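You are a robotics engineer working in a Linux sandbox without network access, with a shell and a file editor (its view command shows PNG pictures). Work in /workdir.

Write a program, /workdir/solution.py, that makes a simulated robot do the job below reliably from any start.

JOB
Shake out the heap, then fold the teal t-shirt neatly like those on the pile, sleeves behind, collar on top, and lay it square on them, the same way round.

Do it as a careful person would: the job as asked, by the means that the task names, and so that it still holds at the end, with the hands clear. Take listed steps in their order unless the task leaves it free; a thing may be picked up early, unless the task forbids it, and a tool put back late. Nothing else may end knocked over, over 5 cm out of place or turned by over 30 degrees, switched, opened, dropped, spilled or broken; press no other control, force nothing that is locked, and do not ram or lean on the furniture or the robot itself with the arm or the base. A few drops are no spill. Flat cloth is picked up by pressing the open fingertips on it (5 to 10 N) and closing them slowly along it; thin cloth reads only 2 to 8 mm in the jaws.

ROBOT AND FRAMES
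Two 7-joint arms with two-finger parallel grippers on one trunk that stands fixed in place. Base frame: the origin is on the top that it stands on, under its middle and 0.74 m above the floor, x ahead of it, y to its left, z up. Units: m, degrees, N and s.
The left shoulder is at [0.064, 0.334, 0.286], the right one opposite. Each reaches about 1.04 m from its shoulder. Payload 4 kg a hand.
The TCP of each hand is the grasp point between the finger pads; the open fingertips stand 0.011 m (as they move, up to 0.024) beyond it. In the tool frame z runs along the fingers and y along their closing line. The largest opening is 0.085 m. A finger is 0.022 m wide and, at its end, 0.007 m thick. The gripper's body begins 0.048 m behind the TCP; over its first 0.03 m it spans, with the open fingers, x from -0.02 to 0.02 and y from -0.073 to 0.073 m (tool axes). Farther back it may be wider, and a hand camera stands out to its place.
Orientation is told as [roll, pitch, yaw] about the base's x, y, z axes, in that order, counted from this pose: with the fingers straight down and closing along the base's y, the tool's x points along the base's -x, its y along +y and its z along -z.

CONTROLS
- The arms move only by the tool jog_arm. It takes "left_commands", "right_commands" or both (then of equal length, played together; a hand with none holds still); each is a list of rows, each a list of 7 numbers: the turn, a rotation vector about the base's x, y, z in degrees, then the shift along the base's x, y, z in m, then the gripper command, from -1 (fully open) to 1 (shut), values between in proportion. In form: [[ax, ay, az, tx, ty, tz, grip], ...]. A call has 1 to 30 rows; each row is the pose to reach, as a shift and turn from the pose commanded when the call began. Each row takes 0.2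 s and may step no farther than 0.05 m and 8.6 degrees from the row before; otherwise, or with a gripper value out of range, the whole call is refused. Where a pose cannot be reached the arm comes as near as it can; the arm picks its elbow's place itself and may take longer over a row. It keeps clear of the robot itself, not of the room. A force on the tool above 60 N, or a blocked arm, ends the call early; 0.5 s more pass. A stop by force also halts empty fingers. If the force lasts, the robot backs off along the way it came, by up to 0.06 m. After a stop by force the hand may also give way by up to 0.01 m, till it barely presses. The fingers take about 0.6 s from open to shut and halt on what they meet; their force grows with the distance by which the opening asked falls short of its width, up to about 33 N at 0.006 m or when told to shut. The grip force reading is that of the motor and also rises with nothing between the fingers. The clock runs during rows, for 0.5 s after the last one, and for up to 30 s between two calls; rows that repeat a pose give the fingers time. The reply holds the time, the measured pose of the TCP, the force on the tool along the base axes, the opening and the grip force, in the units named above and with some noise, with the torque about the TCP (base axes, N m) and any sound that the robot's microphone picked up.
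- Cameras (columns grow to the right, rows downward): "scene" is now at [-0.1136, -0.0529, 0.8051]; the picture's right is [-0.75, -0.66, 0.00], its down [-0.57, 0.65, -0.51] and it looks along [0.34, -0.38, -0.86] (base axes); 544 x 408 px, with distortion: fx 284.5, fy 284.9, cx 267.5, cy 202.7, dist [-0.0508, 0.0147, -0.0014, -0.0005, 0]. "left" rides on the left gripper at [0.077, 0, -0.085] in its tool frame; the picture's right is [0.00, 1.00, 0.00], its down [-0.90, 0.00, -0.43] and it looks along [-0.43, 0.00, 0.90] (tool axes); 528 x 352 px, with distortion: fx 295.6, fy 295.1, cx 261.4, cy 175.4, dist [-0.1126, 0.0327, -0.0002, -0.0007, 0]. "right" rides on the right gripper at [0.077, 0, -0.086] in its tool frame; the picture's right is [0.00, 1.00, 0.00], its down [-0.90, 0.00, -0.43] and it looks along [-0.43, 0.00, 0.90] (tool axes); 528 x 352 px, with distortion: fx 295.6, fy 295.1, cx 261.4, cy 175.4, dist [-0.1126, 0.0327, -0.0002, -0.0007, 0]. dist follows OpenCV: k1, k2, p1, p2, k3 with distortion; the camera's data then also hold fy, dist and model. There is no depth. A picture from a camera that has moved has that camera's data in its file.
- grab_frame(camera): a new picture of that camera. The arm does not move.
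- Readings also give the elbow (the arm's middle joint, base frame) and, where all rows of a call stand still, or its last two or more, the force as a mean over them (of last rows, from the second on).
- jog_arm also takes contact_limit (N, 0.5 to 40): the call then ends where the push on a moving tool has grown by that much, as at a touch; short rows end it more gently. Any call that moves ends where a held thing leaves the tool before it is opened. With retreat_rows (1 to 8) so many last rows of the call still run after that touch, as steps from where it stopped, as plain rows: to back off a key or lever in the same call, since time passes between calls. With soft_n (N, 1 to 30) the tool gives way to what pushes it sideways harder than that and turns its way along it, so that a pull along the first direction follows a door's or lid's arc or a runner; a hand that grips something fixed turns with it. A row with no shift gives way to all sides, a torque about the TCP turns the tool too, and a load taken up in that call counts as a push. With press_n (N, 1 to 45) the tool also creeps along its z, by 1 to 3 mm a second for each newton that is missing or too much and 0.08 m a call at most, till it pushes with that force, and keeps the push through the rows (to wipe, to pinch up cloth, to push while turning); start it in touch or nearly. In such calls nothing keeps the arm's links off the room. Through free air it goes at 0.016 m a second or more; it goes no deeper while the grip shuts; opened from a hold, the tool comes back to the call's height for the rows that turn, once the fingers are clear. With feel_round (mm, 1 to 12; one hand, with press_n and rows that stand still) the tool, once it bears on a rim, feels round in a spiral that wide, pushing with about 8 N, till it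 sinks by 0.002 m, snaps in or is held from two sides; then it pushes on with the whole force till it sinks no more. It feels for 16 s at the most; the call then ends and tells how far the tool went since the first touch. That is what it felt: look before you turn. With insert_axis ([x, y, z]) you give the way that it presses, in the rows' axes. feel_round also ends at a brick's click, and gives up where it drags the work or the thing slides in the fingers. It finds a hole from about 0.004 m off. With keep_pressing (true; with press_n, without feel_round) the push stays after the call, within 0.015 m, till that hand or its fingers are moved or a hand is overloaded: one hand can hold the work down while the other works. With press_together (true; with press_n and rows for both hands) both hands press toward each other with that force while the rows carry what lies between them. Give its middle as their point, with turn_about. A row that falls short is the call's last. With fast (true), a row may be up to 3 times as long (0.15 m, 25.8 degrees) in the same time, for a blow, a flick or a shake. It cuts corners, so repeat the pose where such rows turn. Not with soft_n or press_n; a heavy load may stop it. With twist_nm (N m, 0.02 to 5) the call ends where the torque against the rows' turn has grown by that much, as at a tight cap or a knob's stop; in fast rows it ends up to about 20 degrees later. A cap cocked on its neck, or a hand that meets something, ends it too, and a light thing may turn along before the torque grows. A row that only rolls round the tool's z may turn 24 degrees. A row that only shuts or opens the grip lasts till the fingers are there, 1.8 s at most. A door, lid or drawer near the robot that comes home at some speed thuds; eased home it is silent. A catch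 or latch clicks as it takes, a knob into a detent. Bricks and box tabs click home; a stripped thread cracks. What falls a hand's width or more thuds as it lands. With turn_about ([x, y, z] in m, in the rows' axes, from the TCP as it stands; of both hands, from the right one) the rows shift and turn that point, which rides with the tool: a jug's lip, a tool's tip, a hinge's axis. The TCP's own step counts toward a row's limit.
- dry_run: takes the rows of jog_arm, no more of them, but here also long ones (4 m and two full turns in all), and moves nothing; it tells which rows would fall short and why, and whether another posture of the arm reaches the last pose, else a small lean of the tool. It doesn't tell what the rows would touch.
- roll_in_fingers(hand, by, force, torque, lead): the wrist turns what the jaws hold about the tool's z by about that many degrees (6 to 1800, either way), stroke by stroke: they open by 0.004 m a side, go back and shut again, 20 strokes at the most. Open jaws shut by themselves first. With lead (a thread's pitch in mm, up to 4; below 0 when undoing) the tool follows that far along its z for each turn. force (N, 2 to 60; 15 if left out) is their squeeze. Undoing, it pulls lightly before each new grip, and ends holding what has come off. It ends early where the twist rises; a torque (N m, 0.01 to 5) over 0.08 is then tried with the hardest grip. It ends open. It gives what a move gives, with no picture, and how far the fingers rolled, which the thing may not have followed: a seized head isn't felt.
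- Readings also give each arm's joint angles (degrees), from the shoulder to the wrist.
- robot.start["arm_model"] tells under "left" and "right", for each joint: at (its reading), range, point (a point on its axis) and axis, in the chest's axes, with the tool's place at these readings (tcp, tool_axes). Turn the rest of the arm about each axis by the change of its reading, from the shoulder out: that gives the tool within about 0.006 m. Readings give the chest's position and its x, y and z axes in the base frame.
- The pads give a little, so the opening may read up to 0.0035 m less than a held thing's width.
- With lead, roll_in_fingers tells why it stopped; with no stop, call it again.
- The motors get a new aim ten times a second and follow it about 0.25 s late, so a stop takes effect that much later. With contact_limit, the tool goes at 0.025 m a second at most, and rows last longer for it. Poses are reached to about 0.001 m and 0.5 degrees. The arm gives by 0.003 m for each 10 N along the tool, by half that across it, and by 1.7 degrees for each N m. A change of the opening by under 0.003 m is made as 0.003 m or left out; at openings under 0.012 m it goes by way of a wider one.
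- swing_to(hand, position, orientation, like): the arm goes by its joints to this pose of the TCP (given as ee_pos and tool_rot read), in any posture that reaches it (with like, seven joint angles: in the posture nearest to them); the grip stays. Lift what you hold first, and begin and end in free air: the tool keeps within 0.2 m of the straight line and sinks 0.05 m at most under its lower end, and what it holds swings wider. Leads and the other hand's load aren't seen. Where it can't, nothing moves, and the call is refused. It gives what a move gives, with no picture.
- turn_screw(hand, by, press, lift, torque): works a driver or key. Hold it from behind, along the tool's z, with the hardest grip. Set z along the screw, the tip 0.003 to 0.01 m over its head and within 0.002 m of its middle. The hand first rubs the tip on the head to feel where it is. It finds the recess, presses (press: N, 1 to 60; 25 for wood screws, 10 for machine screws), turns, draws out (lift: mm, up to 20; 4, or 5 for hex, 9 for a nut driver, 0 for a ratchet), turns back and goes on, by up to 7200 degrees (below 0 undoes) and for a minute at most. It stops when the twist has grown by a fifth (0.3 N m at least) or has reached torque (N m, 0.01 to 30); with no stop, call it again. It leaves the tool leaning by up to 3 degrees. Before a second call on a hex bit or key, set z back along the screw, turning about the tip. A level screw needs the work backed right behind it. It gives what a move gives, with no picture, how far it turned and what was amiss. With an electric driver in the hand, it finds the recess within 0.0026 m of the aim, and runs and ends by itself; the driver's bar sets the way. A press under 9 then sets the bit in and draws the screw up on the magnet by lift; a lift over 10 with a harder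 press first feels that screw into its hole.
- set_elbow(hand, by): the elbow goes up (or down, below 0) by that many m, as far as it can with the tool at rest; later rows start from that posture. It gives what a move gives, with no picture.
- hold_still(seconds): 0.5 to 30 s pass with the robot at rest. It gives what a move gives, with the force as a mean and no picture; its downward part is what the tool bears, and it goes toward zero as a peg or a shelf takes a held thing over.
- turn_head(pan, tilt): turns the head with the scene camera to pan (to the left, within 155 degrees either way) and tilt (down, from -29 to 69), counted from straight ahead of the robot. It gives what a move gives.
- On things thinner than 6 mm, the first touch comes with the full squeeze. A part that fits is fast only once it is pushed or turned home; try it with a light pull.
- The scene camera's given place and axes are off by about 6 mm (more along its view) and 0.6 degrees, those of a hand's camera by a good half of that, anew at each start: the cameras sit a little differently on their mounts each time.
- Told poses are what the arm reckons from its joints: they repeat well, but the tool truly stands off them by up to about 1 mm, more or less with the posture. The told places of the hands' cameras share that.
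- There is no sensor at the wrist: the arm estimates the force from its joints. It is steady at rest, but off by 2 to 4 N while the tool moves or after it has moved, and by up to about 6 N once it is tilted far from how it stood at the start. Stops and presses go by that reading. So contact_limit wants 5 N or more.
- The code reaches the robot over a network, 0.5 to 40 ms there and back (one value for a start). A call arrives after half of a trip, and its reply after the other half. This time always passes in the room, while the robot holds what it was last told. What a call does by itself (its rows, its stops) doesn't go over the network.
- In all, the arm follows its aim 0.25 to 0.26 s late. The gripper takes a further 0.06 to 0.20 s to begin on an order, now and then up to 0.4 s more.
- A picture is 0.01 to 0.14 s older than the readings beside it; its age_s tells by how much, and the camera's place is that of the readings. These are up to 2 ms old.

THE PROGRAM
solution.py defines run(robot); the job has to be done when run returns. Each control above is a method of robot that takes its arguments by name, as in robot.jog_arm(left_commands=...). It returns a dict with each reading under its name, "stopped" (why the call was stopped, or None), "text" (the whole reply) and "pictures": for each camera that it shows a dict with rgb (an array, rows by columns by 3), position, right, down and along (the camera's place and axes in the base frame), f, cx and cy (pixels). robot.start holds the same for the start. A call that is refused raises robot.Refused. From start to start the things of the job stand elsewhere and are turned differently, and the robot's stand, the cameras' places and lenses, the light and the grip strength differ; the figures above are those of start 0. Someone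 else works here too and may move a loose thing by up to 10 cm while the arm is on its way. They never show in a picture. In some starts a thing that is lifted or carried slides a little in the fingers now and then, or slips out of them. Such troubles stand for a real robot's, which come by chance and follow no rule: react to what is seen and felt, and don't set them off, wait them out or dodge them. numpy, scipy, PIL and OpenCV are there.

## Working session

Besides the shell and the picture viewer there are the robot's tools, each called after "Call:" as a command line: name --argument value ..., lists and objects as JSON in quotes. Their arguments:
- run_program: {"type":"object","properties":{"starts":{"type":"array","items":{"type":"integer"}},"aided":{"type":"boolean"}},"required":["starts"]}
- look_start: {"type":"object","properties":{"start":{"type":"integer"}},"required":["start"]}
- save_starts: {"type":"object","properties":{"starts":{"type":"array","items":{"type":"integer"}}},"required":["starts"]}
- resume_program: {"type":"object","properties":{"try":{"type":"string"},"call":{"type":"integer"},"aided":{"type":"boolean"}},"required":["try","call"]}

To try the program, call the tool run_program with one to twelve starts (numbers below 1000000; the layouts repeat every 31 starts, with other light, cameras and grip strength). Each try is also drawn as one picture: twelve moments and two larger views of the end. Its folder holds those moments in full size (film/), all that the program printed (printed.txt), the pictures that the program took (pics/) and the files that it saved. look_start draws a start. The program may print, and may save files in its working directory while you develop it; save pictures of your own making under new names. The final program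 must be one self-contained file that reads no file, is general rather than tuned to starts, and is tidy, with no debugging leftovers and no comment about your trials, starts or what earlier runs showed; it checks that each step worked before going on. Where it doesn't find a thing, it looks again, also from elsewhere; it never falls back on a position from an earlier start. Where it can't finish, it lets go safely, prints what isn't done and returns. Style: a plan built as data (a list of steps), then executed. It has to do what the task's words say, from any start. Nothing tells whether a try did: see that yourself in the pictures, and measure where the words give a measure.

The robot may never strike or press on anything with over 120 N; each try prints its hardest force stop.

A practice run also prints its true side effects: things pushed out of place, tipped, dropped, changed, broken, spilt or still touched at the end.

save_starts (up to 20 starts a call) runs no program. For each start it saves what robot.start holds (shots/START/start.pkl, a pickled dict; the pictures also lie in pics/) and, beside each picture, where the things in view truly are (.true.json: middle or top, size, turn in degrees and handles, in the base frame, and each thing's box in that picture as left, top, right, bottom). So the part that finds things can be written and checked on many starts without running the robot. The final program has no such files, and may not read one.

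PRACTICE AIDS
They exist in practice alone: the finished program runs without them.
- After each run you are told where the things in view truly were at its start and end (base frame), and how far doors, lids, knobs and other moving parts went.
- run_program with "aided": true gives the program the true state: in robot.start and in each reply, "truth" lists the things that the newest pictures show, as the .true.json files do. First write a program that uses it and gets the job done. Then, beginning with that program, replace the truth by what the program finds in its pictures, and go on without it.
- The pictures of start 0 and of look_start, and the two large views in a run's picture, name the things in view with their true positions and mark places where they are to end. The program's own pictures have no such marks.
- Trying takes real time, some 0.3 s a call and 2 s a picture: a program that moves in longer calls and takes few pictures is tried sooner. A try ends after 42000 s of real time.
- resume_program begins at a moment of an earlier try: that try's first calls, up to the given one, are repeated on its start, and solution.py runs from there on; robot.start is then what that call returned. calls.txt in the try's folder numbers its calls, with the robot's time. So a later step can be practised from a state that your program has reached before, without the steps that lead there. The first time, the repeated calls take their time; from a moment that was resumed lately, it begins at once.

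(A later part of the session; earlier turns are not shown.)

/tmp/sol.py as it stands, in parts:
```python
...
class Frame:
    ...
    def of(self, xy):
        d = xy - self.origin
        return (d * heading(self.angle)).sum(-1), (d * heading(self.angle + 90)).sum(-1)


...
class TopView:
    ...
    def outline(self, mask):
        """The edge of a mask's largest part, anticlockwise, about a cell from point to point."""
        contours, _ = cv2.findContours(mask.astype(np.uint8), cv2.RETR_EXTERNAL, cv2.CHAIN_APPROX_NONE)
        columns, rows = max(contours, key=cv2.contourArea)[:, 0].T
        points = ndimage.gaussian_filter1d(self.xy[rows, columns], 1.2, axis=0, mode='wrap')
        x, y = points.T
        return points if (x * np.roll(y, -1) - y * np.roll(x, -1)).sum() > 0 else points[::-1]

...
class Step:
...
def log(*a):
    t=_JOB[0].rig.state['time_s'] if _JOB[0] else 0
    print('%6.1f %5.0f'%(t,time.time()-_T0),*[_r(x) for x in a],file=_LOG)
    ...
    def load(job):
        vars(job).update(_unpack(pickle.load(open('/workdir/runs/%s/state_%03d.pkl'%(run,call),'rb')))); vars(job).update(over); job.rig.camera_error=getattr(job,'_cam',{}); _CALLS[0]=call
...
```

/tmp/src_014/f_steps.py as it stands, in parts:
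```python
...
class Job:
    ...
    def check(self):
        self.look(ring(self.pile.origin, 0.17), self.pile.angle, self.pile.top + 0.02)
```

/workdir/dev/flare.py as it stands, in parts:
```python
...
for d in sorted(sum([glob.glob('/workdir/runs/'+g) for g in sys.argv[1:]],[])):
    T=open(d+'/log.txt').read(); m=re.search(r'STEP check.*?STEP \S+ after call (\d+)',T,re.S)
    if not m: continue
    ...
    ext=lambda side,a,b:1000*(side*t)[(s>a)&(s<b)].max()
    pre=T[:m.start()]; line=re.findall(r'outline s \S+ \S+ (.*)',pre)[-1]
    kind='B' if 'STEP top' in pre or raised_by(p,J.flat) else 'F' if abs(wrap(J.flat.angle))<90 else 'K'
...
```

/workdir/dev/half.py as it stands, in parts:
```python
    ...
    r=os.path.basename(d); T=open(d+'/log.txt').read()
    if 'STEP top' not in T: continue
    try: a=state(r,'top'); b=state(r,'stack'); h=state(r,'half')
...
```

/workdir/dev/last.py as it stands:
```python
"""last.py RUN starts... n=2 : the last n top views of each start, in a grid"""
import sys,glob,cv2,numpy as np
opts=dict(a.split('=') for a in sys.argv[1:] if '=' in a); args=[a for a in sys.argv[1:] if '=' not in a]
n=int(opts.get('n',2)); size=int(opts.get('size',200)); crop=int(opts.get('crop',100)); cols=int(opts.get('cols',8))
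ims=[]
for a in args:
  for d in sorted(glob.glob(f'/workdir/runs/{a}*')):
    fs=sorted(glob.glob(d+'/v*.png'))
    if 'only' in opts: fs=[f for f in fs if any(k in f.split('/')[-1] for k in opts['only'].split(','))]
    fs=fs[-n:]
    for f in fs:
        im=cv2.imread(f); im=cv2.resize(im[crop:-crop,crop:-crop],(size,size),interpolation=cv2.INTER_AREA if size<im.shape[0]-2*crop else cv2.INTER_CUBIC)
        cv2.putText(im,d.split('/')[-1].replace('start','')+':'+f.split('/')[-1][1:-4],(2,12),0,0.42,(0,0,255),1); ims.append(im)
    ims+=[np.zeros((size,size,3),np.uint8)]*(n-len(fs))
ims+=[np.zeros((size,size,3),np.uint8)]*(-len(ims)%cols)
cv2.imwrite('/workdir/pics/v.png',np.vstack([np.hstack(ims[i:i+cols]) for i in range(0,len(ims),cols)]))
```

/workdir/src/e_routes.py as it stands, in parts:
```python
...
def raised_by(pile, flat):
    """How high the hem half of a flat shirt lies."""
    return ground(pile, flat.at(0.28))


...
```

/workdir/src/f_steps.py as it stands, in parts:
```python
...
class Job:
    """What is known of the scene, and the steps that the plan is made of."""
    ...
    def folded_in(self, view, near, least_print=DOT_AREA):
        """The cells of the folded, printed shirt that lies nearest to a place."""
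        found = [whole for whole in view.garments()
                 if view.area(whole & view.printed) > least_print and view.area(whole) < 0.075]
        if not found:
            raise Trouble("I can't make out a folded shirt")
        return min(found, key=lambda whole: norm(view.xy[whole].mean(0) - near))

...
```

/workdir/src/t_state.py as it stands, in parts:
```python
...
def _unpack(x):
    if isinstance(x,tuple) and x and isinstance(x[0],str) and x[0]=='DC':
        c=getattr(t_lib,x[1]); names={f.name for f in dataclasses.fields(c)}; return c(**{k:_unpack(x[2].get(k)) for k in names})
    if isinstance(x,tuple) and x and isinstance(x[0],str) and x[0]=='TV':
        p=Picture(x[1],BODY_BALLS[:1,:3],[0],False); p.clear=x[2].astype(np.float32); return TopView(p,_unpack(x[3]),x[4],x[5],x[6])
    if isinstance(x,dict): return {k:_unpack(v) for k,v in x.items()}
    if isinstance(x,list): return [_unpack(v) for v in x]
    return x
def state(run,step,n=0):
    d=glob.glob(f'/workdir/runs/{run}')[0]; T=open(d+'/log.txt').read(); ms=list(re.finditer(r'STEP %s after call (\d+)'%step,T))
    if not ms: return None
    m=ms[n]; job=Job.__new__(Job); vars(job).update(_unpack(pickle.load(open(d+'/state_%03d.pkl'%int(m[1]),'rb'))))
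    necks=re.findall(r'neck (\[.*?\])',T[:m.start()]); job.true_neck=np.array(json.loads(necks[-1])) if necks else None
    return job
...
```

View /workdir/pics/v.png

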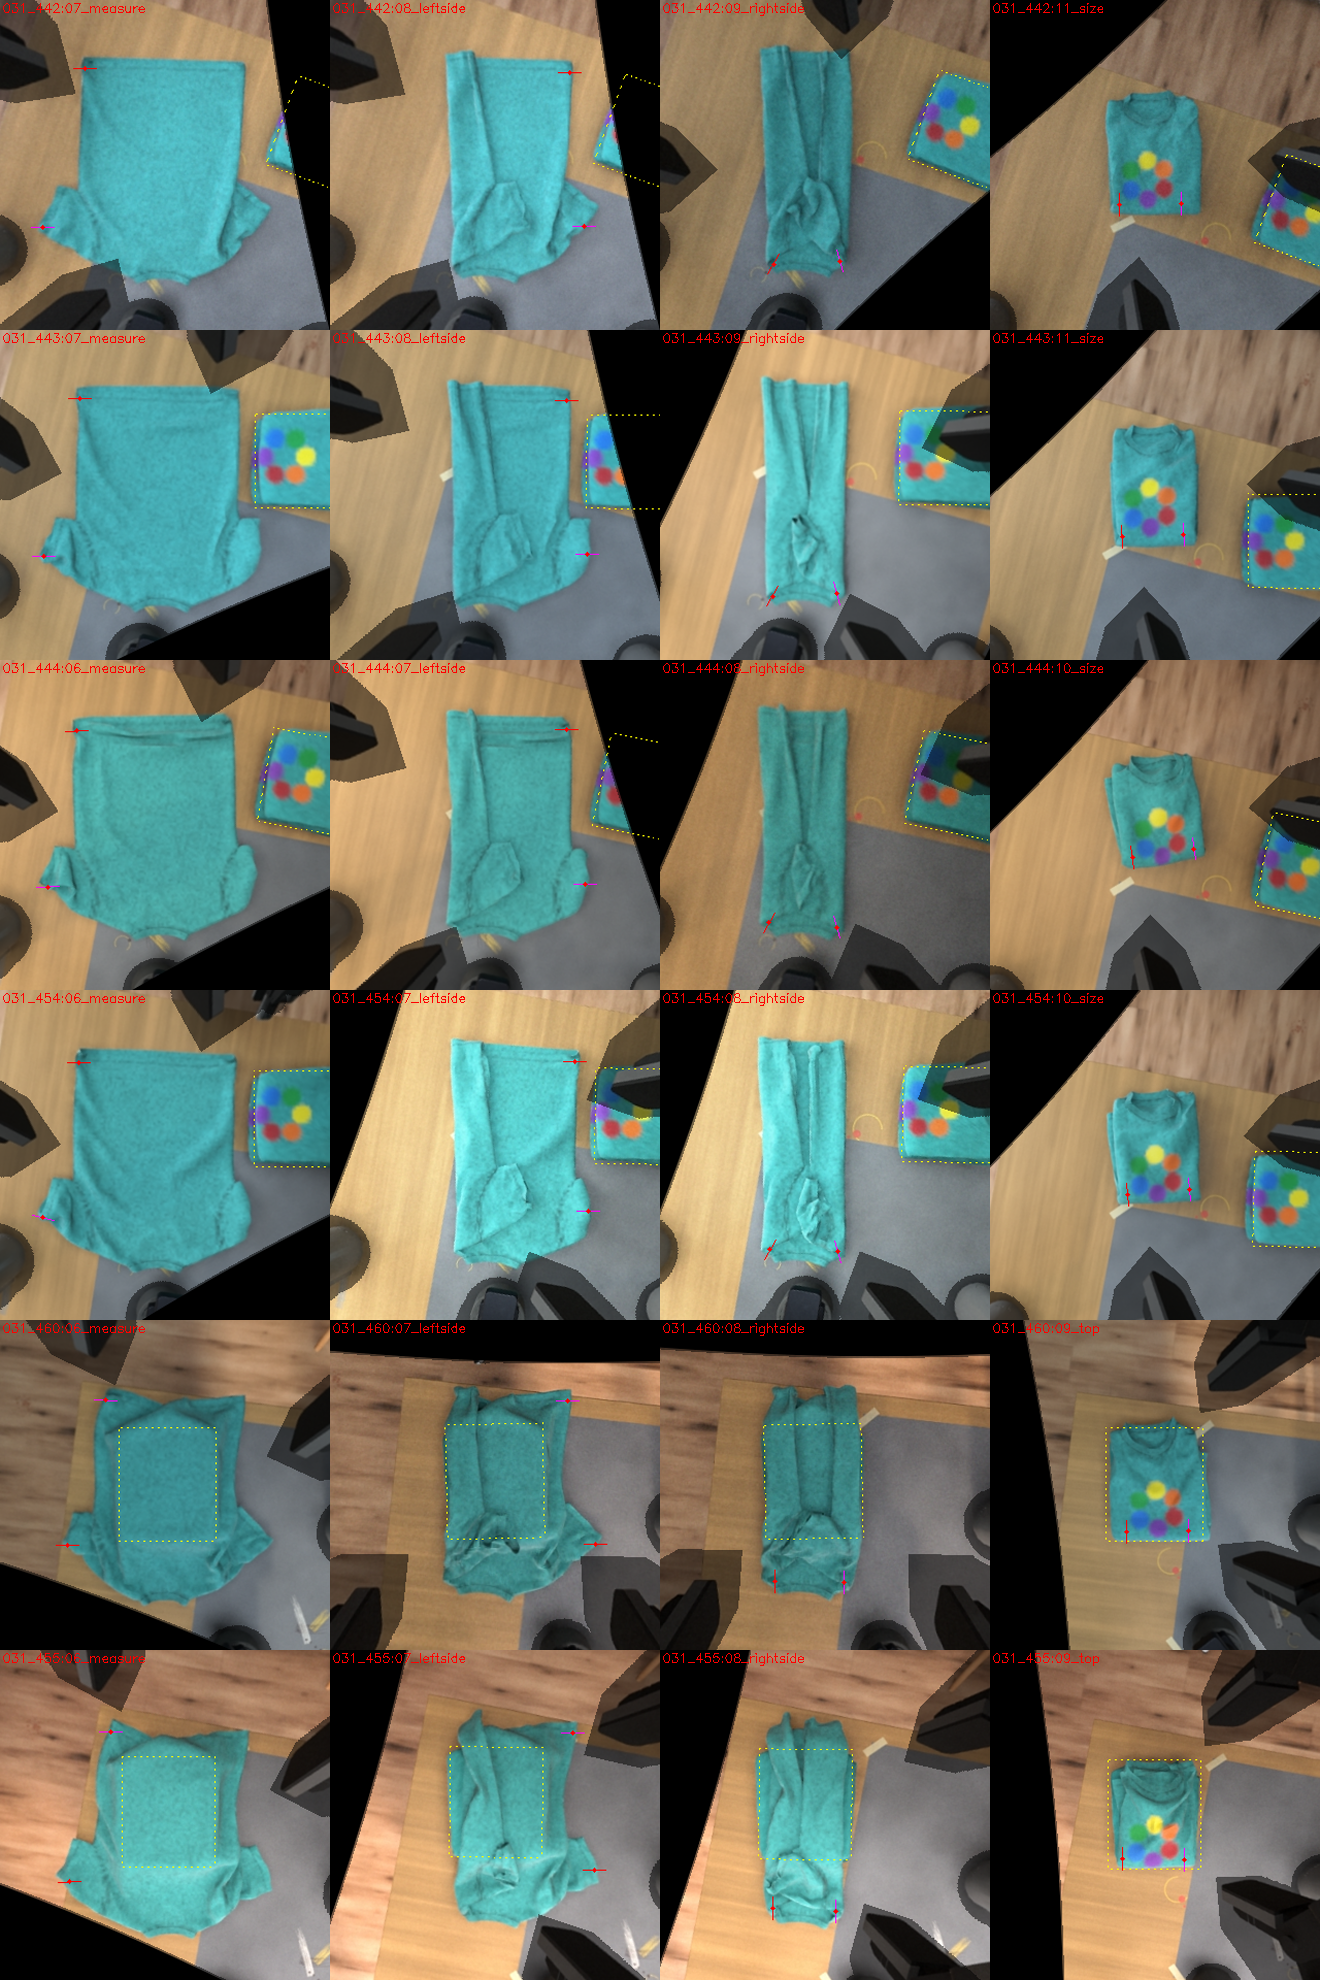

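```bash
cd /workdir; cd src; OMP_NUM_THREADS=1 OPENBLAS_NUM_THREADS=1 PYTHONPATH=.:../dev:$PYTHONPATH timeout 500 python3 t_mock.py 8 1 2>&1 | tail -10
```

```text
8 t 377.9 routes 0.0 1.3 4.4 6.0 3.1 10.3 15.5
1 t 329.0 routes 0.0 10.3 4.1 0.6 0.5 10.5 10.7
```

Call:
run_program --starts '[504,505,516,501,508,509,497,522,517,502,524,515]' --aided true

```text
start 504: the program ran to its end; ended at 375 s after 138 calls; force stops 0; side effects: none; picture: runs/032_start504/film.png
truly, at the start (base frame, m): teal t-shirt middle [0.497, 0.089, 0.031], its own corners (two of the hem, then the upper outer ends) [[0.483, 0.166, 0.001], [0.499, 0.095, 0.002], [0.401, 0.029, 0.001], [0.567, 0.15, 0.001]], the middle of its top edge [0.481, 0.002, 0.005], 20% lying open; folded teal t-shirt middle [0.472, -0.235, 0.031], turned 179.0 degrees; folded teal t-shirt middle [0.462, -0.233, 0.01], turned 176.0 degrees
truly, at the end (base frame, m): teal t-shirt middle [0.473, -0.215, 0.055], its own corners (two of the hem, then the upper outer ends) [[0.518, -0.299, 0.047], [0.412, -0.305, 0.051], [0.499, -0.241, 0.047], [0.442, -0.253, 0.058]], the middle of its top edge [0.467, -0.331, 0.043], 28% lying open; folded teal t-shirt middle [0.472, -0.235, 0.031], turned 179.0 degrees; folded teal t-shirt middle [0.462, -0.233, 0.01], turned 176.0 degrees

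start 505: the program ran to its end; ended at 391 s after 139 calls; force stops 0; side effects: none; picture: runs/032_start505/film.png
truly, at the start (base frame, m): teal t-shirt middle [0.508, 0.061, 0.031], its own corners (two of the hem, then the upper outer ends) [[0.5, 0.138, 0.001], [0.511, 0.066, 0.002], [0.407, 0.009, 0.001], [0.583, 0.115, 0.001]], the middle of its top edge [0.485, -0.024, 0.005], 21% lying open; folded teal t-shirt middle [0.451, -0.222, 0.031], turned -165.0 degrees; folded teal t-shirt middle [0.449, -0.224, 0.01], turned -168.0 degrees
truly, at the end (base frame, m): teal t-shirt middle [0.451, -0.21, 0.054], its own corners (two of the hem, then the upper outer ends) [[0.522, -0.287, 0.048], [0.383, -0.295, 0.056], [0.427, -0.223, 0.047], [0.474, -0.247, 0.051]], the middle of its top edge [0.488, -0.328, 0.043], 32% lying open; folded teal t-shirt middle [0.451, -0.222, 0.031], turned -165.0 degrees; folded teal t-shirt middle [0.449, -0.224, 0.01], turned -168.0 degrees

start 516: the program ran to its end; ended at 389 s after 137 calls; force stops 0; side effects: none; picture: runs/032_start516/film.png
truly, at the start (base frame, m): teal t-shirt middle [0.489, 0.089, 0.031], its own corners (two of the hem, then the upper outer ends) [[0.467, 0.164, 0.001], [0.491, 0.095, 0.002], [0.4, 0.019, 0.001], [0.553, 0.157, 0.001]], the middle of its top edge [0.482, 0.002, 0.005], 20% lying open; folded teal t-shirt middle [0.424, -0.227, 0.031], turned -171.0 degrees; folded teal t-shirt middle [0.422, -0.229, 0.01], turned -173.0 degrees
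truly, at the end (base frame, m): teal t-shirt middle [0.423, -0.219, 0.055], its own corners (two of the hem, then the upper outer ends) [[0.463, -0.31, 0.053], [0.387, -0.302, 0.048], [0.413, -0.232, 0.047], [0.391, -0.246, 0.071]], the middle of its top edge [0.45, -0.334, 0.043], 28% lying open; folded teal t-shirt middle [0.425, -0.227, 0.031], turned -171.0 degrees; folded teal t-shirt middle [0.422, -0.229, 0.01], turned -173.0 degrees

start 501: the program ran to its end; ended at 402 s after 141 calls; force stops 0; side effects: none; picture: runs/032_start501/film.png
truly, at the start (base frame, m): teal t-shirt middle [0.587, 0.054, 0.031], its own corners (two of the hem, then the upper outer ends) [[0.573, 0.13, 0.001], [0.589, 0.059, 0.002], [0.491, -0.006, 0.001], [0.657, 0.114, 0.001]], the middle of its top edge [0.571, -0.033, 0.005], 21% lying open; folded teal t-shirt middle [0.596, -0.239, 0.031], turned 180.0 degrees; folded teal t-shirt middle [0.586, -0.238, 0.01], turned 177.0 degrees
truly, at the end (base frame, m): teal t-shirt middle [0.609, -0.219, 0.055], its own corners (two of the hem, then the upper outer ends) [[0.655, -0.303, 0.063], [0.56, -0.304, 0.056], [0.656, -0.237, 0.05], [0.607, -0.231, 0.065]], the middle of its top edge [0.598, -0.336, 0.046], 28% lying open; folded teal t-shirt middle [0.596, -0.239, 0.031], turned 180.0 degrees; folded teal t-shirt middle [0.586, -0.238, 0.01], turned 177.0 degrees

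start 508: the program ran to its end; ended at 432 s after 155 calls; force stops 0; side effects: none; picture: runs/032_start508/film.png
truly, at the start (base frame, m): teal t-shirt middle [0.617, 0.063, 0.031], its own corners (two of the hem, then the upper outer ends) [[0.614, 0.141, 0.001], [0.62, 0.068, 0.002], [0.513, 0.017, 0.001], [0.695, 0.113, 0.001]], the middle of its top edge [0.589, -0.021, 0.005], 21% lying open; folded teal t-shirt middle [0.519, -0.213, 0.031], turned -177.0 degrees; folded teal t-shirt middle [0.511, -0.213, 0.01], turned -180.0 degrees
truly, at the end (base frame, m): teal t-shirt middle [0.475, 0.08, 0.012], its own corners (two of the hem, then the upper outer ends) [[0.573, 0.206, 0.006], [0.554, 0.036, 0.015], [0.535, 0.038, 0.009], [0.543, 0.132, 0.007]], the middle of its top edge [0.578, 0.073, 0.007], 33% lying open

start 509: the program ran to its end; ended at 528 s after 197 calls; force stops 0; side effects: none; picture: runs/032_start509/film.png
truly, at the start (base frame, m): teal t-shirt middle [0.509, 0.074, 0.031], its own corners (two of the hem, then the upper outer ends) [[0.5, 0.151, 0.001], [0.511, 0.079, 0.002], [0.409, 0.02, 0.001], [0.583, 0.13, 0.001]], the middle of its top edge [0.488, -0.012, 0.005], 20% lying open; folded teal t-shirt middle [0.578, -0.238, 0.031], turned -179.0 degrees; folded teal t-shirt middle [0.569, -0.237, 0.01], turned 178.0 degrees
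truly, at the end (base frame, m): teal t-shirt middle [0.365, 0.037, 0.008], its own corners (two of the hem, then the upper outer ends) [[0.55, 0.155, 0.008], [0.607, 0.001, 0.01], [0.319, -0.196, 0.002], [0.322, 0.093, 0.015]], the middle of its top edge [0.161, -0.005, 0.002], 74% lying open; folded teal t-shirt middle [0.578, -0.238, 0.031], turned -179.0 degrees; folded teal t-shirt middle [0.569, -0.237, 0.01], turned 178.0 degrees

start 497: the program ran to its end; ended at 369 s after 143 calls; force stops 0; side effects: none; picture: runs/032_start497/film.png
truly, at the start (base frame, m): teal t-shirt middle [0.184, 0.133, 0.031], its own corners (two of the hem, then the upper outer ends) [[0.118, 0.176, 0.001], [0.181, 0.139, 0.002], [0.162, 0.022, 0.001], [0.188, 0.226, 0.001]], the middle of its top edge [0.236, 0.062, 0.005], 20% lying open; folded teal t-shirt middle [0.358, -0.109, 0.031], turned -137.0 degrees; folded teal t-shirt middle [0.35, -0.116, 0.01], turned -140.0 degrees
truly, at the end (base frame, m): teal t-shirt middle [0.349, -0.095, 0.055], its own corners (two of the hem, then the upper outer ends) [[0.398, -0.14, 0.053], [0.359, -0.175, 0.051], [0.376, -0.098, 0.05], [0.379, -0.13, 0.053]], the middle of its top edge [0.429, -0.189, 0.044], 30% lying open

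start 522: the program ran to its end; ended at 375 s after 143 calls; force stops 0; side effects: none; picture: runs/032_start522/film.png
truly, at the start (base frame, m): teal t-shirt middle [0.157, 0.122, 0.031], its own corners (two of the hem, then the upper outer ends) [[0.12, 0.19, 0.001], [0.157, 0.128, 0.002], [0.084, 0.035, 0.001], [0.205, 0.201, 0.001]], the middle of its top edge [0.168, 0.034, 0.005], 20% lying open; folded teal t-shirt middle [0.349, -0.104, 0.031], turned -127.0 degrees; folded teal t-shirt middle [0.348, -0.108, 0.01], turned -130.0 degrees
truly, at the end (base frame, m): teal t-shirt middle [0.359, -0.101, 0.05], its own corners (two of the hem, then the upper outer ends) [[0.485, -0.112, 0.041], [0.379, -0.184, 0.047], [0.371, -0.131, 0.066], [0.461, -0.045, 0.001]], the middle of its top edge [0.425, -0.202, 0.049], 34% lying open; folded teal t-shirt middle [0.359, -0.11, 0.031], turned -127.0 degrees; folded teal t-shirt middle [0.353, -0.11, 0.01], turned -129.0 degrees

start 517: the program ran to its end; ended at 433 s after 165 calls; force stops 0; side effects: none; picture: runs/032_start517/film.png
truly, at the start (base frame, m): teal t-shirt middle [0.167, 0.1, 0.031], its own corners (two of the hem, then the upper outer ends) [[0.094, 0.129, 0.001], [0.163, 0.105, 0.002], [0.168, -0.013, 0.001], [0.152, 0.192, 0.001]], the middle of its top edge [0.232, 0.041, 0.005], 21% lying open; folded teal t-shirt middle [0.397, -0.119, 0.031], turned -124.0 degrees; folded teal t-shirt middle [0.397, -0.122, 0.01], turned -127.0 degrees
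truly, at the end (base frame, m): teal t-shirt middle [0.397, -0.098, 0.051], its own corners (two of the hem, then the upper outer ends) [[0.536, -0.058, 0.002], [0.436, -0.168, 0.046], [0.429, -0.111, 0.05], [0.401, -0.111, 0.061]], the middle of its top edge [0.491, -0.157, 0.043], 30% lying open

start 502: the program ran to its end; ended at 373 s after 142 calls; force stops 0; side effects: none; picture: runs/032_start502/film.png
truly, at the start (base frame, m): teal t-shirt middle [0.16, 0.148, 0.031], its own corners (two of the hem, then the upper outer ends) [[0.095, 0.19, 0.001], [0.158, 0.153, 0.002], [0.138, 0.037, 0.001], [0.164, 0.241, 0.001]], the middle of its top edge [0.213, 0.077, 0.005], 21% lying open; folded teal t-shirt middle [0.395, -0.071, 0.031], turned -136.0 degrees; folded teal t-shirt middle [0.388, -0.077, 0.01], turned -138.0 degrees
truly, at the end (base frame, m): teal t-shirt middle [0.384, -0.065, 0.056], its own corners (two of the hem, then the upper outer ends) [[0.438, -0.098, 0.049], [0.418, -0.144, 0.045], [0.407, -0.09, 0.055], [0.391, -0.055, 0.06]], the middle of its top edge [0.461, -0.159, 0.043], 29% lying open

start 524: the program ran to its end; ended at 405 s after 145 calls; force stops 0; side effects: none; picture: runs/032_start524/film.png
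truly, at the start (base frame, m): teal t-shirt middle [0.52, -0.374, 0.031], its own corners (two of the hem, then the upper outer ends) [[0.541, -0.299, 0.001], [0.524, -0.37, 0.002], [0.407, -0.385, 0.001], [0.61, -0.351, 0.001]], the middle of its top edge [0.467, -0.444, 0.005], 21% lying open; folded teal t-shirt middle [0.286, -0.557, 0.031], turned 138.0 degrees; folded teal t-shirt middle [0.281, -0.553, 0.01], turned 136.0 degrees
truly, at the end (base frame, m): teal t-shirt middle [0.308, -0.539, 0.055], its own corners (two of the hem, then the upper outer ends) [[0.305, -0.614, 0.054], [0.246, -0.565, 0.048], [0.309, -0.592, 0.047], [0.315, -0.57, 0.06]], the middle of its top edge [0.218, -0.631, 0.043], 31% lying open; folded teal t-shirt middle [0.296, -0.556, 0.031], turned 141.0 degrees; folded teal t-shirt middle [0.29, -0.557, 0.01], turned 140.0 degrees

start 515: the program ran to its end; ended at 405 s after 142 calls; force stops 0; side effects: none; picture: runs/032_start515/film.png
truly, at the start (base frame, m): teal t-shirt middle [0.424, -0.28, 0.031], its own corners (two of the hem, then the upper outer ends) [[0.483, -0.229, 0.001], [0.429, -0.279, 0.002], [0.323, -0.228, 0.001], [0.512, -0.309, 0.001]], the middle of its top edge [0.341, -0.31, 0.005], 20% lying open; folded teal t-shirt middle [0.223, -0.47, 0.031], turned 131.0 degrees; folded teal t-shirt middle [0.216, -0.46, 0.01], turned 128.0 degrees
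truly, at the end (base frame, m): teal t-shirt middle [0.235, -0.448, 0.057], its own corners (two of the hem, then the upper outer ends) [[0.206, -0.513, 0.049], [0.182, -0.422, 0.048], [0.203, -0.416, 0.057], [0.197, -0.473, 0.052]], the middle of its top edge [0.116, -0.522, 0.044], 34% lying open; folded teal t-shirt middle [0.223, -0.47, 0.031], turned 131.0 degrees; folded teal t-shirt middle [0.216, -0.46, 0.01], turned 128.0 degrees
```

```bash
cd /workdir; grep -H "TROUBLE\|RESULT\|CAP" runs/032_*/log.txt | cut -c1-170; cd src; PYTHONPATH=.:../dev:$PYTHONPATH python3 ../dev/flare.py '032_*' '031_*'; cd ../dev;  python3 last.py 032 n=3 only=right,size,top,check size=240 crop=80 cols=6
```

```text
runs/032_start497/log.txt: 357.3  2255    RESULT (0.012, 0.001, -0.004, 0.0, 0.116)
runs/032_start501/log.txt: 389.9  2456    RESULT (0.019, -0.014, 0.002, 3.0, 0.161)
runs/032_start502/log.txt: 358.2  2382    RESULT (0.017, 0.0, -0.006, -6.0, 0.155)
runs/032_start504/log.txt: 362.5  2043    RESULT (0.014, -0.016, -0.002, -2.0, 0.135)
runs/032_start505/log.txt: 378.3  2387    RESULT (0.026, -0.002, 0.008, -1.0, 0.21)
runs/032_start508/log.txt: 374.0  2369    RESULT (0.036, -0.004, -0.006, -6.0, 0.117)
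runs/032_start508/log.txt: 382.4  2376 TROUBLE something sticks out -> None l w0.0296 g0 z0.270 F[1.0, 1.9, -0.3] r w0.0853 g0 z0.248 F[-1.3, -0.4, 0.2]
runs/032_start508/log.txt: 431.8  2748 TIME CAP
runs/032_start509/log.txt: 332.1  1825 TROUBLE it hasn't come out the size of those on the pile -> unfold l w0.0216 g0 z0.270 F[-1.0, -1.4, -0.2] r w0.0852 g0 z0.396 F[-0
runs/032_start509/log.txt: 528.4  3122 TIME CAP
runs/032_start515/log.txt: 388.9  2468    RESULT (0.022, 0.008, -0.01, -7.0, 0.139)
runs/032_start516/log.txt: 376.7  2363    RESULT (0.003, -0.006, 0.009, 2.0, 0.143)
runs/032_start517/log.txt: 418.7  2727    RESULT (0.023, 0.002, 0.014, 5.0, 0.153)
runs/032_start522/log.txt: 363.8  2090    RESULT (0.042, 0.01, -0.002, -2.0, 0.18)
runs/032_start522/log.txt: 373.3  2097 TROUBLE something sticks out -> None l w0.0300 g0 z0.270 F[-1.0, -2.8, 0.1] r w0.0848 g0 z0.248 F[-4.0, 0.9, -0.1]
runs/032_start522/log.txt: 374.8  2098 TIME CAP
runs/032_start524/log.txt: 375.2  2095    RESULT (0.019, 0.012, -0.008, -2.0, 0.117)
B 031_437 L 3   -74/74  nan/nan  nan/nan  nan/nan  nan/nan  -79/nan | sh -86/100 fold -82/88 end -114/103 print -12 22 4
F 031_442 L 8   -78/80   -80/79   -84/82   -84/82   -84/86   -84/88 | sh -114/104 fold -96/87 end -122/106 print -8 -0 -2 0.236 0.181
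F 031_443 L 9   -76/76   -75/77   -77/75   -75/75   -78/78   -80/78 | sh -106/88 fold -90/78 end -114/121 print 12 -0 0 0.233 0.168
F 031_444 L10   -78/82   -78/78   -80/78   -79/77   -79/79   -80/84 | sh -88/98 fold -80/88 end -110/104 print -4 -0 0 0.212 0.174
B 031_450 L16   -79/78   nan/98  nan/nan  nan/nan  nan/nan   -74/76 | sh -102/88 fold -85/78 end -112/128 print 18 0 1
B 031_452 L18   -75/73  nan/nan  nan/nan  nan/nan  nan/nan  nan/nan | sh -88/94 fold -80/98 end -114/113 print 2 8 -6
F 031_454 L20   -80/82   -79/76   -77/79   -80/78   -81/79   -81/83 | sh -100/86 fold -80/82 end -104/112 print 6 -0 -2 0.215 0.174
B 031_455 L21   -75/75  nan/nan  nan/nan  nan/nan  nan/nan  nan/nan | sh -86/86 fold -81/76 end -104/106 print 1 6 1
F 031_456 L22   -76/76   -75/76   -76/76   -78/79   -81/79   -80/80 | sh -88/92 fold -84/86 end -110/108 print 0 2 -2 0.224 0.17
B 031_460 L26   -90/90  nan/nan  nan/nan  nan/nan  nan/nan   -86/84 | sh -100/106 fold -100/94 end -122/102 print -14 8 1
B 031_468 L 3   -84/86  nan/nan  nan/nan  nan/nan  nan/nan  -75/nan | sh -116/104 fold -88/92 end -110/111 print -2 14 2
B 031_481 L16   -77/77  nan/103  nan/nan  nan/nan  nan/nan   -75/77 | sh -100/107 fold -86/92 end -114/113 print 2 -10 -3
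B 032_497 L 1   -85/83  nan/nan  nan/nan  nan/nan  nan/nan   -79/86 | sh -94/106 fold -90/94 end -116/114 print 1 -4 0
F 032_501 L 5   -71/66   -77/75   -81/80   -84/86   -89/90   -91/89 | sh -86/110 fold -85/98 end -122/106 print -14 2 3 0.224 0.187
B 032_502 L 6   -76/75  nan/nan  nan/nan  nan/nan  nan/nan   -82/91 | sh -110/92 fold -86/96 end -113/114 print 0 -6 -6
F 032_504 L 8   -70/68   -74/76   -79/79   -81/81   -82/83   -89/89 | sh -96/106 fold -93/91 end -116/102 print -16 -2 -2 0.225 0.183
F 032_505 L 9   -69/81   -82/80   -90/78   -91/89   -91/93   -89/95 | sh -108/116 fold -93/100 end -112/112 print -2 8 -1 0.233 0.191
F 032_508 L12   -80/85   -84/82   -88/86   -90/88   -92/90   -86/89 | sh -130/112 fold -102/96 end -122/111 print -4 -6 -6 0.226 0.183
K 032_515 L19   -62/73   -74/78   -86/83   -90/86   -91/88   -84/90 | sh -114/96 fold -104/99 end -126/123 print 8 -10 -7 0.248 0.191
F 032_516 L20   -72/75   -80/80   -85/85   -87/85   -88/88   -87/89 | sh -94/94 fold -88/93 end -106/108 print -6 9 2 0.224 0.184
B 032_517 L21   -70/72   nan/91   nan/93  nan/100  nan/107   -85/96 | sh -92/116 fold -84/110 end -112/113 print 2 14 5
K 032_524 L28   -78/73   -80/80   -83/88   -88/91   -90/91   -91/85 | sh -98/91 fold -92/94 end -129/113 print 12 -8 -2 0.254 0.188
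```

View /workdir/pics/v.png

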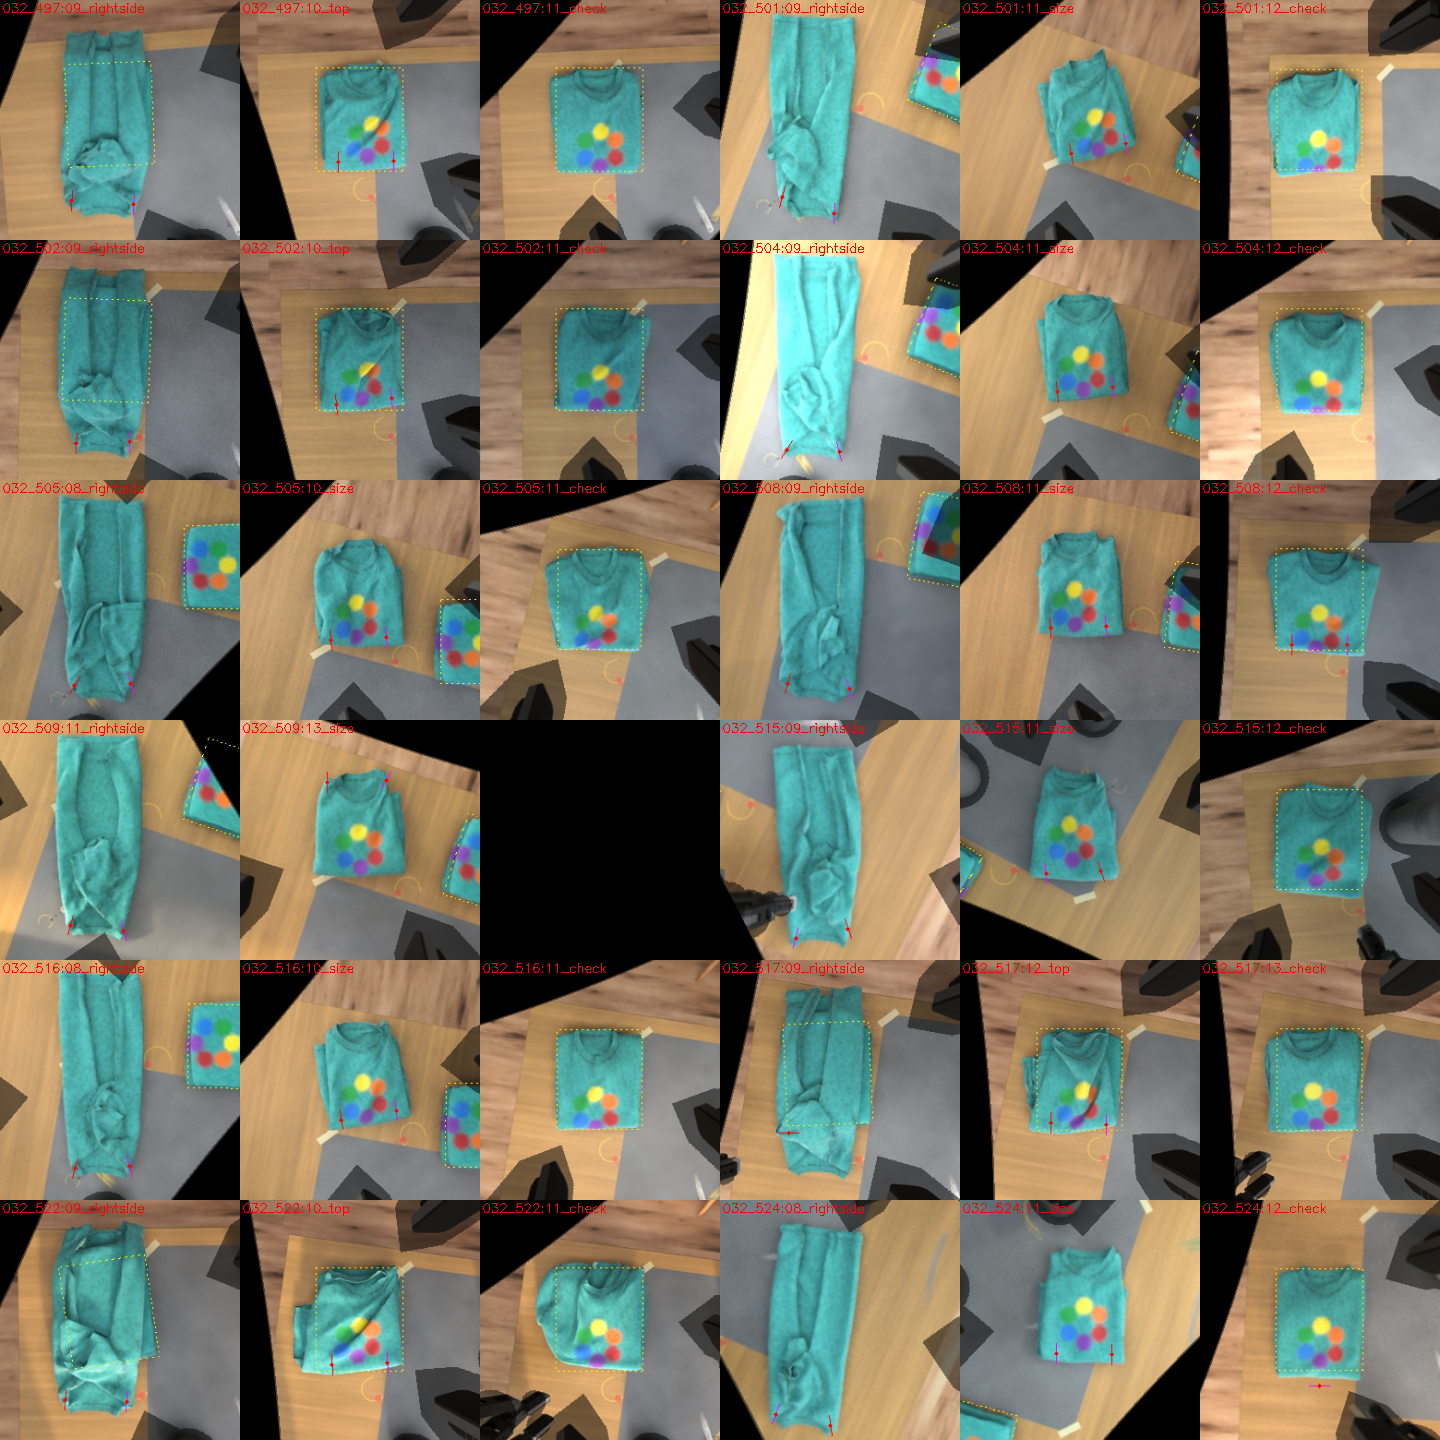

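```bash
cd /workdir; cp old/ctx17/e_routes.py src/e_routes.py; cat > dev/flare2.py <<'E'
"""per side: sleeve extent, strip widths, final extents about the print's axis"""
from t_state import *
from t_state import _unpack
rows=[]
for d in sorted(sum([glob.glob('/workdir/runs/'+g) for g in sys.argv[1:]],[])):
    T=open(d+'/log.txt').read(); m=re.search(r'STEP check.*?STEP \S+ after call (\d+)',T,re.S)
    if not m: continue
    try: j=_unpack(pickle.load(open(d+'/state_%03d.pkl'%int(m[1]),'rb')))
    except Exception as e: continue
    J=Job.__new__(Job); vars(J).update(j); v,p=J.view,J.pile
    try: o=v.outline(J.folded_in(v,p.origin))
    except Trouble: continue
    pre=T[:m.start()]
    if 'STEP top' in pre or raised_by(p,J.flat): continue
    s,t=p.of(o)
    ext=lambda side,a,b:1000*(side*t)[(s>a)&(s<b)].max()
    P=lambda line:np.array([[abs(float(x)) for x in w.split(':')[1].split('/')] for w in line.split()])
    k=pre.rindex('STEP measure'); L=re.findall(r'outline s \S+ \S+ (.*)',pre[k:]); a,b=P(L[0]),P(L[-1])
    w=re.findall(r'[lr] w(\S+)',[l for l in pre.split('\n') if 'pinched' in l][-1])
    sh=ext(-1,0.02,0.13)+ext(1,0.02,0.13)
    rows.append([a[2].sum(),b[1].sum(),b[2].sum(),b[4].sum(),b[6].sum(),sh])
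    print(d[-12:].replace('start',''),'L%2d'%(int(d.split('start')[1])%31),'sleeves',a[2],'strip .06 %.0f .12 %.0f .24 %.0f .36 %.0f'%tuple(rows[-1][1:5]),'final %.0f'%sh,'(%.0f/%.0f)'%(ext(-1,0.02,0.13),ext(1,0.02,0.13)),w)
R=np.array(rows); R=R[np.isfinite(R).all(1)]
print(len(R),R.mean(0).round(),R.std(0).round(1)); print(np.corrcoef(R.T).round(2))
for cols in ([0],[3],[0,3],[0,1,3],[0,2]):
    X=np.c_[R[:,cols]-R[:,cols].mean(0),np.ones(len(R))]; c=np.linalg.lstsq(X,R[:,-1],rcond=None)[0]; print(cols,c.round(2),(R[:,-1]-X@c).std().round(1))
E
cd src; PYTHONPATH=.:../dev:$PYTHONPATH python3 ../dev/flare2.py '024_*' '025_*' '027_*' '028_*' '029_*' '03*'
```

```text
024_253 L 5 sleeves [217. 166.] strip .06 161 .12 158 .24 154 .36 148 final 214 (110/104) ['0.0067', '0.0055']
024_256 L 8 sleeves [244. 224.] strip .06 152 .12 153 .24 148 .36 154 final 186 (96/90) ['0.0076', '0.0072']
024_258 L10 sleeves [183. 214.] strip .06 159 .12 155 .24 149 .36 145 final 190 (106/84) ['0.0081', '0.0073']
024_261 L13 sleeves [217. 229.] strip .06 166 .12 156 .24 150 .36 155 final 204 (108/96) ['0.0075', '0.0072']
024_262 L14 sleeves [221. 232.] strip .06 169 .12 155 .24 164 .36 168 final 190 (102/88) ['0.0063', '0.0070']
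024_267 L19 sleeves [195. 215.] strip .06 158 .12 155 .24 158 .36 162 final 206 (104/102) ['0.0088', '0.0085']
024_268 L20 sleeves [204. 224.] strip .06 162 .12 162 .24 169 .36 170 final 184 (98/86) ['0.0066', '0.0077']
024_270 L22 sleeves [236. 197.] strip .06 169 .12 147 .24 148 .36 143 final 210 (102/108) ['0.0065', '0.0077']
024_277 L29 sleeves [177. 200.] strip .06 153 .12 149 .24 152 .36 155 final 194 (102/92) ['0.0072', '0.0069']
025_286 L 7 sleeves [195. 234.] strip .06 162 .12 158 .24 154 .36 160 final 200 (106/94) ['0.0060', '0.0081']
027_322 L12 sleeves [230. 217.] strip .06 172 .12 168 .24 169 .36 166 final 206 (98/108) ['0.0079', '0.0079']
028_341 L 0 sleeves [198. 196.] strip .06 136 .12 137 .24 146 .36 158 final 202 (94/108) ['0.0061', '0.0077']
028_346 L 5 sleeves [211. 212.] strip .06 160 .12 157 .24 160 .36 167 final 208 (104/104) ['0.0048', '0.0081']
028_349 L 8 sleeves [223. 226.] strip .06 175 .12 159 .24 163 .36 178 final 210 (112/98) ['0.0081', '0.0084']
028_354 L13 sleeves [194. 209.] strip .06 156 .12 158 .24 156 .36 165 final 196 (110/86) ['0.0068', '0.0072']
028_356 L15 sleeves [184. 218.] strip .06 143 .12 145 .24 154 .36 161 final 182 (96/86) ['0.0083', '0.0077']
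028_360 L19 sleeves [194. 210.] strip .06 148 .12 150 .24 154 .36 166 final 182 (94/88) ['0.0080', '0.0076']
028_369 L28 sleeves [195. 199.] strip .06 147 .12 149 .24 148 .36 162 final 198 (114/84) ['0.0053', '0.0064']
029_372 L 0 sleeves [198. 192.] strip .06 142 .12 140 .24 150 .36 166 final 182 (98/84) ['0.0088', '0.0072']
029_377 L 5 sleeves [230. 228.] strip .06 151 .12 148 .24 154 .36 162 final 200 (94/106) ['0.0067', '0.0073']
029_381 L 9 sleeves [233. 223.] strip .06 154 .12 149 .24 150 .36 161 final 194 (108/86) ['0.0072', '0.0084']
029_386 L14 sleeves [195. 224.] strip .06 153 .12 156 .24 162 .36 172 final 188 (94/94) ['0.0068', '0.0072']
029_387 L15 sleeves [219. 202.] strip .06 145 .12 146 .24 150 .36 161 final 190 (104/86) ['0.0089', '0.0067']
029_391 L19 sleeves [192. 198.] strip .06 146 .12 146 .24 153 .36 164 final 198 (112/86) ['0.0084', '0.0063']
029_400 L28 sleeves [182. 206.] strip .06 138 .12 138 .24 150 .36 162 final 170 (86/84) ['0.0075', '0.0081']
029_401 L29 sleeves [190. 200.] strip .06 138 .12 140 .24 153 .36 162 final 188 (102/86) ['0.0092', '0.0067']
029_402 L30 sleeves [185. 237.] strip .06 142 .12 142 .24 154 .36 167 final 180 (86/94) ['0.0072', '0.0067']
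030_423 L20 sleeves [204. 226.] strip .06 145 .12 145 .24 152 .36 166 final 202 (112/90) ['0.0071', '0.0085']
030_431 L28 sleeves [184. 203.] strip .06 156 .12 157 .24 160 .36 160 final 206 (104/102) ['0.0068', '0.0068']
031_442 L 8 sleeves [197. 233.] strip .06 158 .12 159 .24 166 .36 172 final 218 (114/104) ['0.0084', '0.0065']
031_443 L 9 sleeves [198. 228.] strip .06 152 .12 152 .24 150 .36 158 final 194 (106/88) ['0.0059', '0.0081']
031_444 L10 sleeves [193. 225.] strip .06 160 .12 156 .24 156 .36 164 final 186 (88/98) ['0.0087', '0.0076']
031_454 L20 sleeves [183. 226.] strip .06 162 .12 155 .24 158 .36 164 final 186 (100/86) ['0.0068', '0.0064']
031_456 L22 sleeves [227. 219.] strip .06 152 .12 151 .24 157 .36 160 final 180 (88/92) ['0.0073', '0.0079']
032_501 L 5 sleeves [220. 202.] strip .06 137 .12 152 .24 170 .36 180 final 196 (86/110) ['0.0088', '0.0085']
032_504 L 8 sleeves [231. 234.] strip .06 138 .12 150 .24 162 .36 178 final 202 (96/106) ['0.0087', '0.0087']
032_505 L 9 sleeves [188. 210.] strip .06 150 .12 162 .24 180 .36 184 final 224 (108/116) ['0.0069', '0.0071']
032_508 L12 sleeves [192. 229.] strip .06 165 .12 166 .24 178 .36 175 final 242 (130/112) ['0.0061', '0.0071']
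032_515 L19 sleeves [186. 216.] strip .06 135 .12 152 .24 176 .36 174 final 210 (114/96) ['0.0084', '0.0059']
032_516 L20 sleeves [193. 218.] strip .06 147 .12 160 .24 172 .36 176 final 188 (94/94) ['0.0073', '0.0060']
032_524 L28 sleeves [201. 199.] strip .06 151 .12 160 .24 179 .36 176 final 189 (98/91) ['0.0067', '0.0063']
41 [418. 153. 153. 158. 165. 197.] [24.1 10.3  7.3  9.3  8.9 13.5]
[[ 1.    0.35  0.23  0.04  0.11  0.07]
 [ 0.35  1.    0.69  0.12 -0.19  0.35]
 [ 0.23  0.69  1.    0.67  0.32  0.49]
 [ 0.04  0.12  0.67  1.    0.78  0.41]
 [ 0.11 -0.19  0.32  0.78  1.    0.19]
 [ 0.07  0.35  0.49  0.41  0.19  1.  ]]
[0] [4.0000e-02 1.9691e+02] 13.5
[3] [  0.6  196.91] 12.3
[0, 3] [3.0000e-02 6.0000e-01 1.9691e+02] 12.3
[0, 1, 3] [-3.0000e-02  4.3000e-01  5.5000e-01  1.9691e+02] 11.6
[0, 2] [-2.0000e-02  9.3000e-01  1.9691e+02] 11.8
```

```bash
cd /workdir; for s in 504 516 505 497; do grep -A8 "STEP check" runs/032_start$s/log.txt | grep -v shift | cut -c1-420; echo; done; ls shots | head -3; python3 - <<'E'
import json,glob
f=sorted(glob.glob('/workdir/shots/*/pics/*scene.true.json'))[0]
print(json.dumps(json.load(open(f)))[:2500])
E
```

```text
 355.1  2037 STEP check after call 128
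 362.5  2043    truth own [[0.518, -0.299, 0.047], [0.412, -0.305, 0.051], [0.499, -0.241, 0.047], [0.442, -0.253, 0.058]] neck [0.467, -0.331, 0.043] top 0.076 open 0.28 corners [[0.567, -0.315, 0.062], [0.555, -0.123, 0.063], [0.387, -0.113, 0.059], [0.373, -0.31, 0.053]]
 362.5  2043    look v12_check.png right eye [0.473, -0.232, 0.5]
 362.5  2043    RESULT (0.014, -0.016, -0.002, -2.0, 0.135)
 369.7  2048    swing_to right 0.049 [-46.8, 39.8, -14.9, 90.4, -16.7, 68.5, -49.0]
 371.9  2050    swing_to right 0.04 [-46.5, 32.1, -14.4, 82.9, -17.8, 82.5, -53.8]
 371.9  2050 STEP clear after call 137
 375.4  2053 END

 369.5  2357 STEP check after call 127
 376.7  2363    truth own [[0.463, -0.31, 0.053], [0.387, -0.302, 0.048], [0.413, -0.232, 0.047], [0.391, -0.246, 0.071]] neck [0.45, -0.334, 0.043] top 0.08 open 0.28 corners [[0.347, -0.335, 0.059], [0.531, -0.306, 0.054], [0.496, -0.104, 0.064], [0.324, -0.134, 0.053]]
 376.7  2363    look v11_check.png right eye [0.422, -0.224, 0.5]
 376.7  2363    RESULT (0.003, -0.006, 0.009, 2.0, 0.143)
 383.8  2368    swing_to right 0.044 [-42.4, 41.0, -13.1, 87.5, -14.7, 72.8, -42.7]
 386.0  2370    swing_to right 0.037 [-42.0, 33.7, -12.7, 79.8, -15.7, 86.8, -46.8]
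 386.0  2370 STEP clear after call 136
 389.1  2372 END

 371.0  2381 STEP check after call 129
 378.3  2386    truth own [[0.522, -0.287, 0.048], [0.383, -0.295, 0.056], [0.427, -0.223, 0.047], [0.474, -0.247, 0.051]] neck [0.488, -0.328, 0.043] top 0.083 open 0.32 corners [[0.385, -0.34, 0.065], [0.582, -0.267, 0.048], [0.514, -0.094, 0.058], [0.338, -0.133, 0.05]]
 378.3  2386    look v11_check.png right eye [0.448, -0.225, 0.5]
 378.3  2387    RESULT (0.026, -0.002, 0.008, -1.0, 0.21)
 385.2  2391    swing_to right 0.041 [-36.5, 46.2, -12.2, 76.4, -13.9, 78.7, -44.1]
 387.4  2394    swing_to right 0.041 [-37.3, 40.3, -14.6, 68.1, -13.6, 91.9, -49.3]
 387.4  2394 STEP clear after call 138
 390.7  2396 END

 351.6  2249 STEP check after call 133
 357.3  2254    truth own [[0.398, -0.14, 0.053], [0.359, -0.175, 0.051], [0.376, -0.098, 0.05], [0.379, -0.13, 0.053]] neck [0.429, -0.189, 0.044] top 0.076 open 0.3 corners [[0.364, -0.235, 0.053], [0.495, -0.108, 0.052], [0.349, 0.036, 0.05], [0.221, -0.08, 0.051]]
 357.3  2254    look v11_check.png right eye [0.361, -0.107, 0.5]
 357.3  2255    RESULT (0.012, 0.001, -0.004, 0.0, 0.116)
 365.7  2261    swing_to right 0.04 [-14.4, 41.7, -14.0, 65.4, -11.6, 95.4, -44.0]
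 365.7  2261 STEP clear after call 142
 368.6  2263 END

0
1
10
{"time_s": 0.0, "things": [{"name": "teal t-shirt", "centre": [0.439, -0.367, 0.031], "corners": [[0.354, -0.436, 0.002], [0.556, -0.346, 0.007], [0.528, -0.299, 0.004], [0.31, -0.36, 0.011]], "top_z": 0.109, "own_corners": [[0.467, -0.294, 0.001], [0.444, -0.363, 0.002], [0.326, -0.368, 0.001], [0.531, -0.352, 0.001]], "lies_open": 0.21, "neck": [0.38, -0.432, 0.005], "box": [175, 144, 238, 198]}, {"name": "folded teal t-shirt", "centre": [0.241, -0.564, 0.031], "size": [0.189, 0.229, 0.021], "yaw": 128.0, "tilt": 0, "foot_top_z": [0.021, 0.042], "box": [254, 145, 319, 186]}, {"name": "folded teal t-shirt", "centre": [0.233, -0.552, 0.01], "size": [0.189, 0.229, 0.021], "yaw": 125.0, "tilt": 0, "foot_top_z": [-0.002, 0.022], "box": [252, 159, 269, 190]}]}
```

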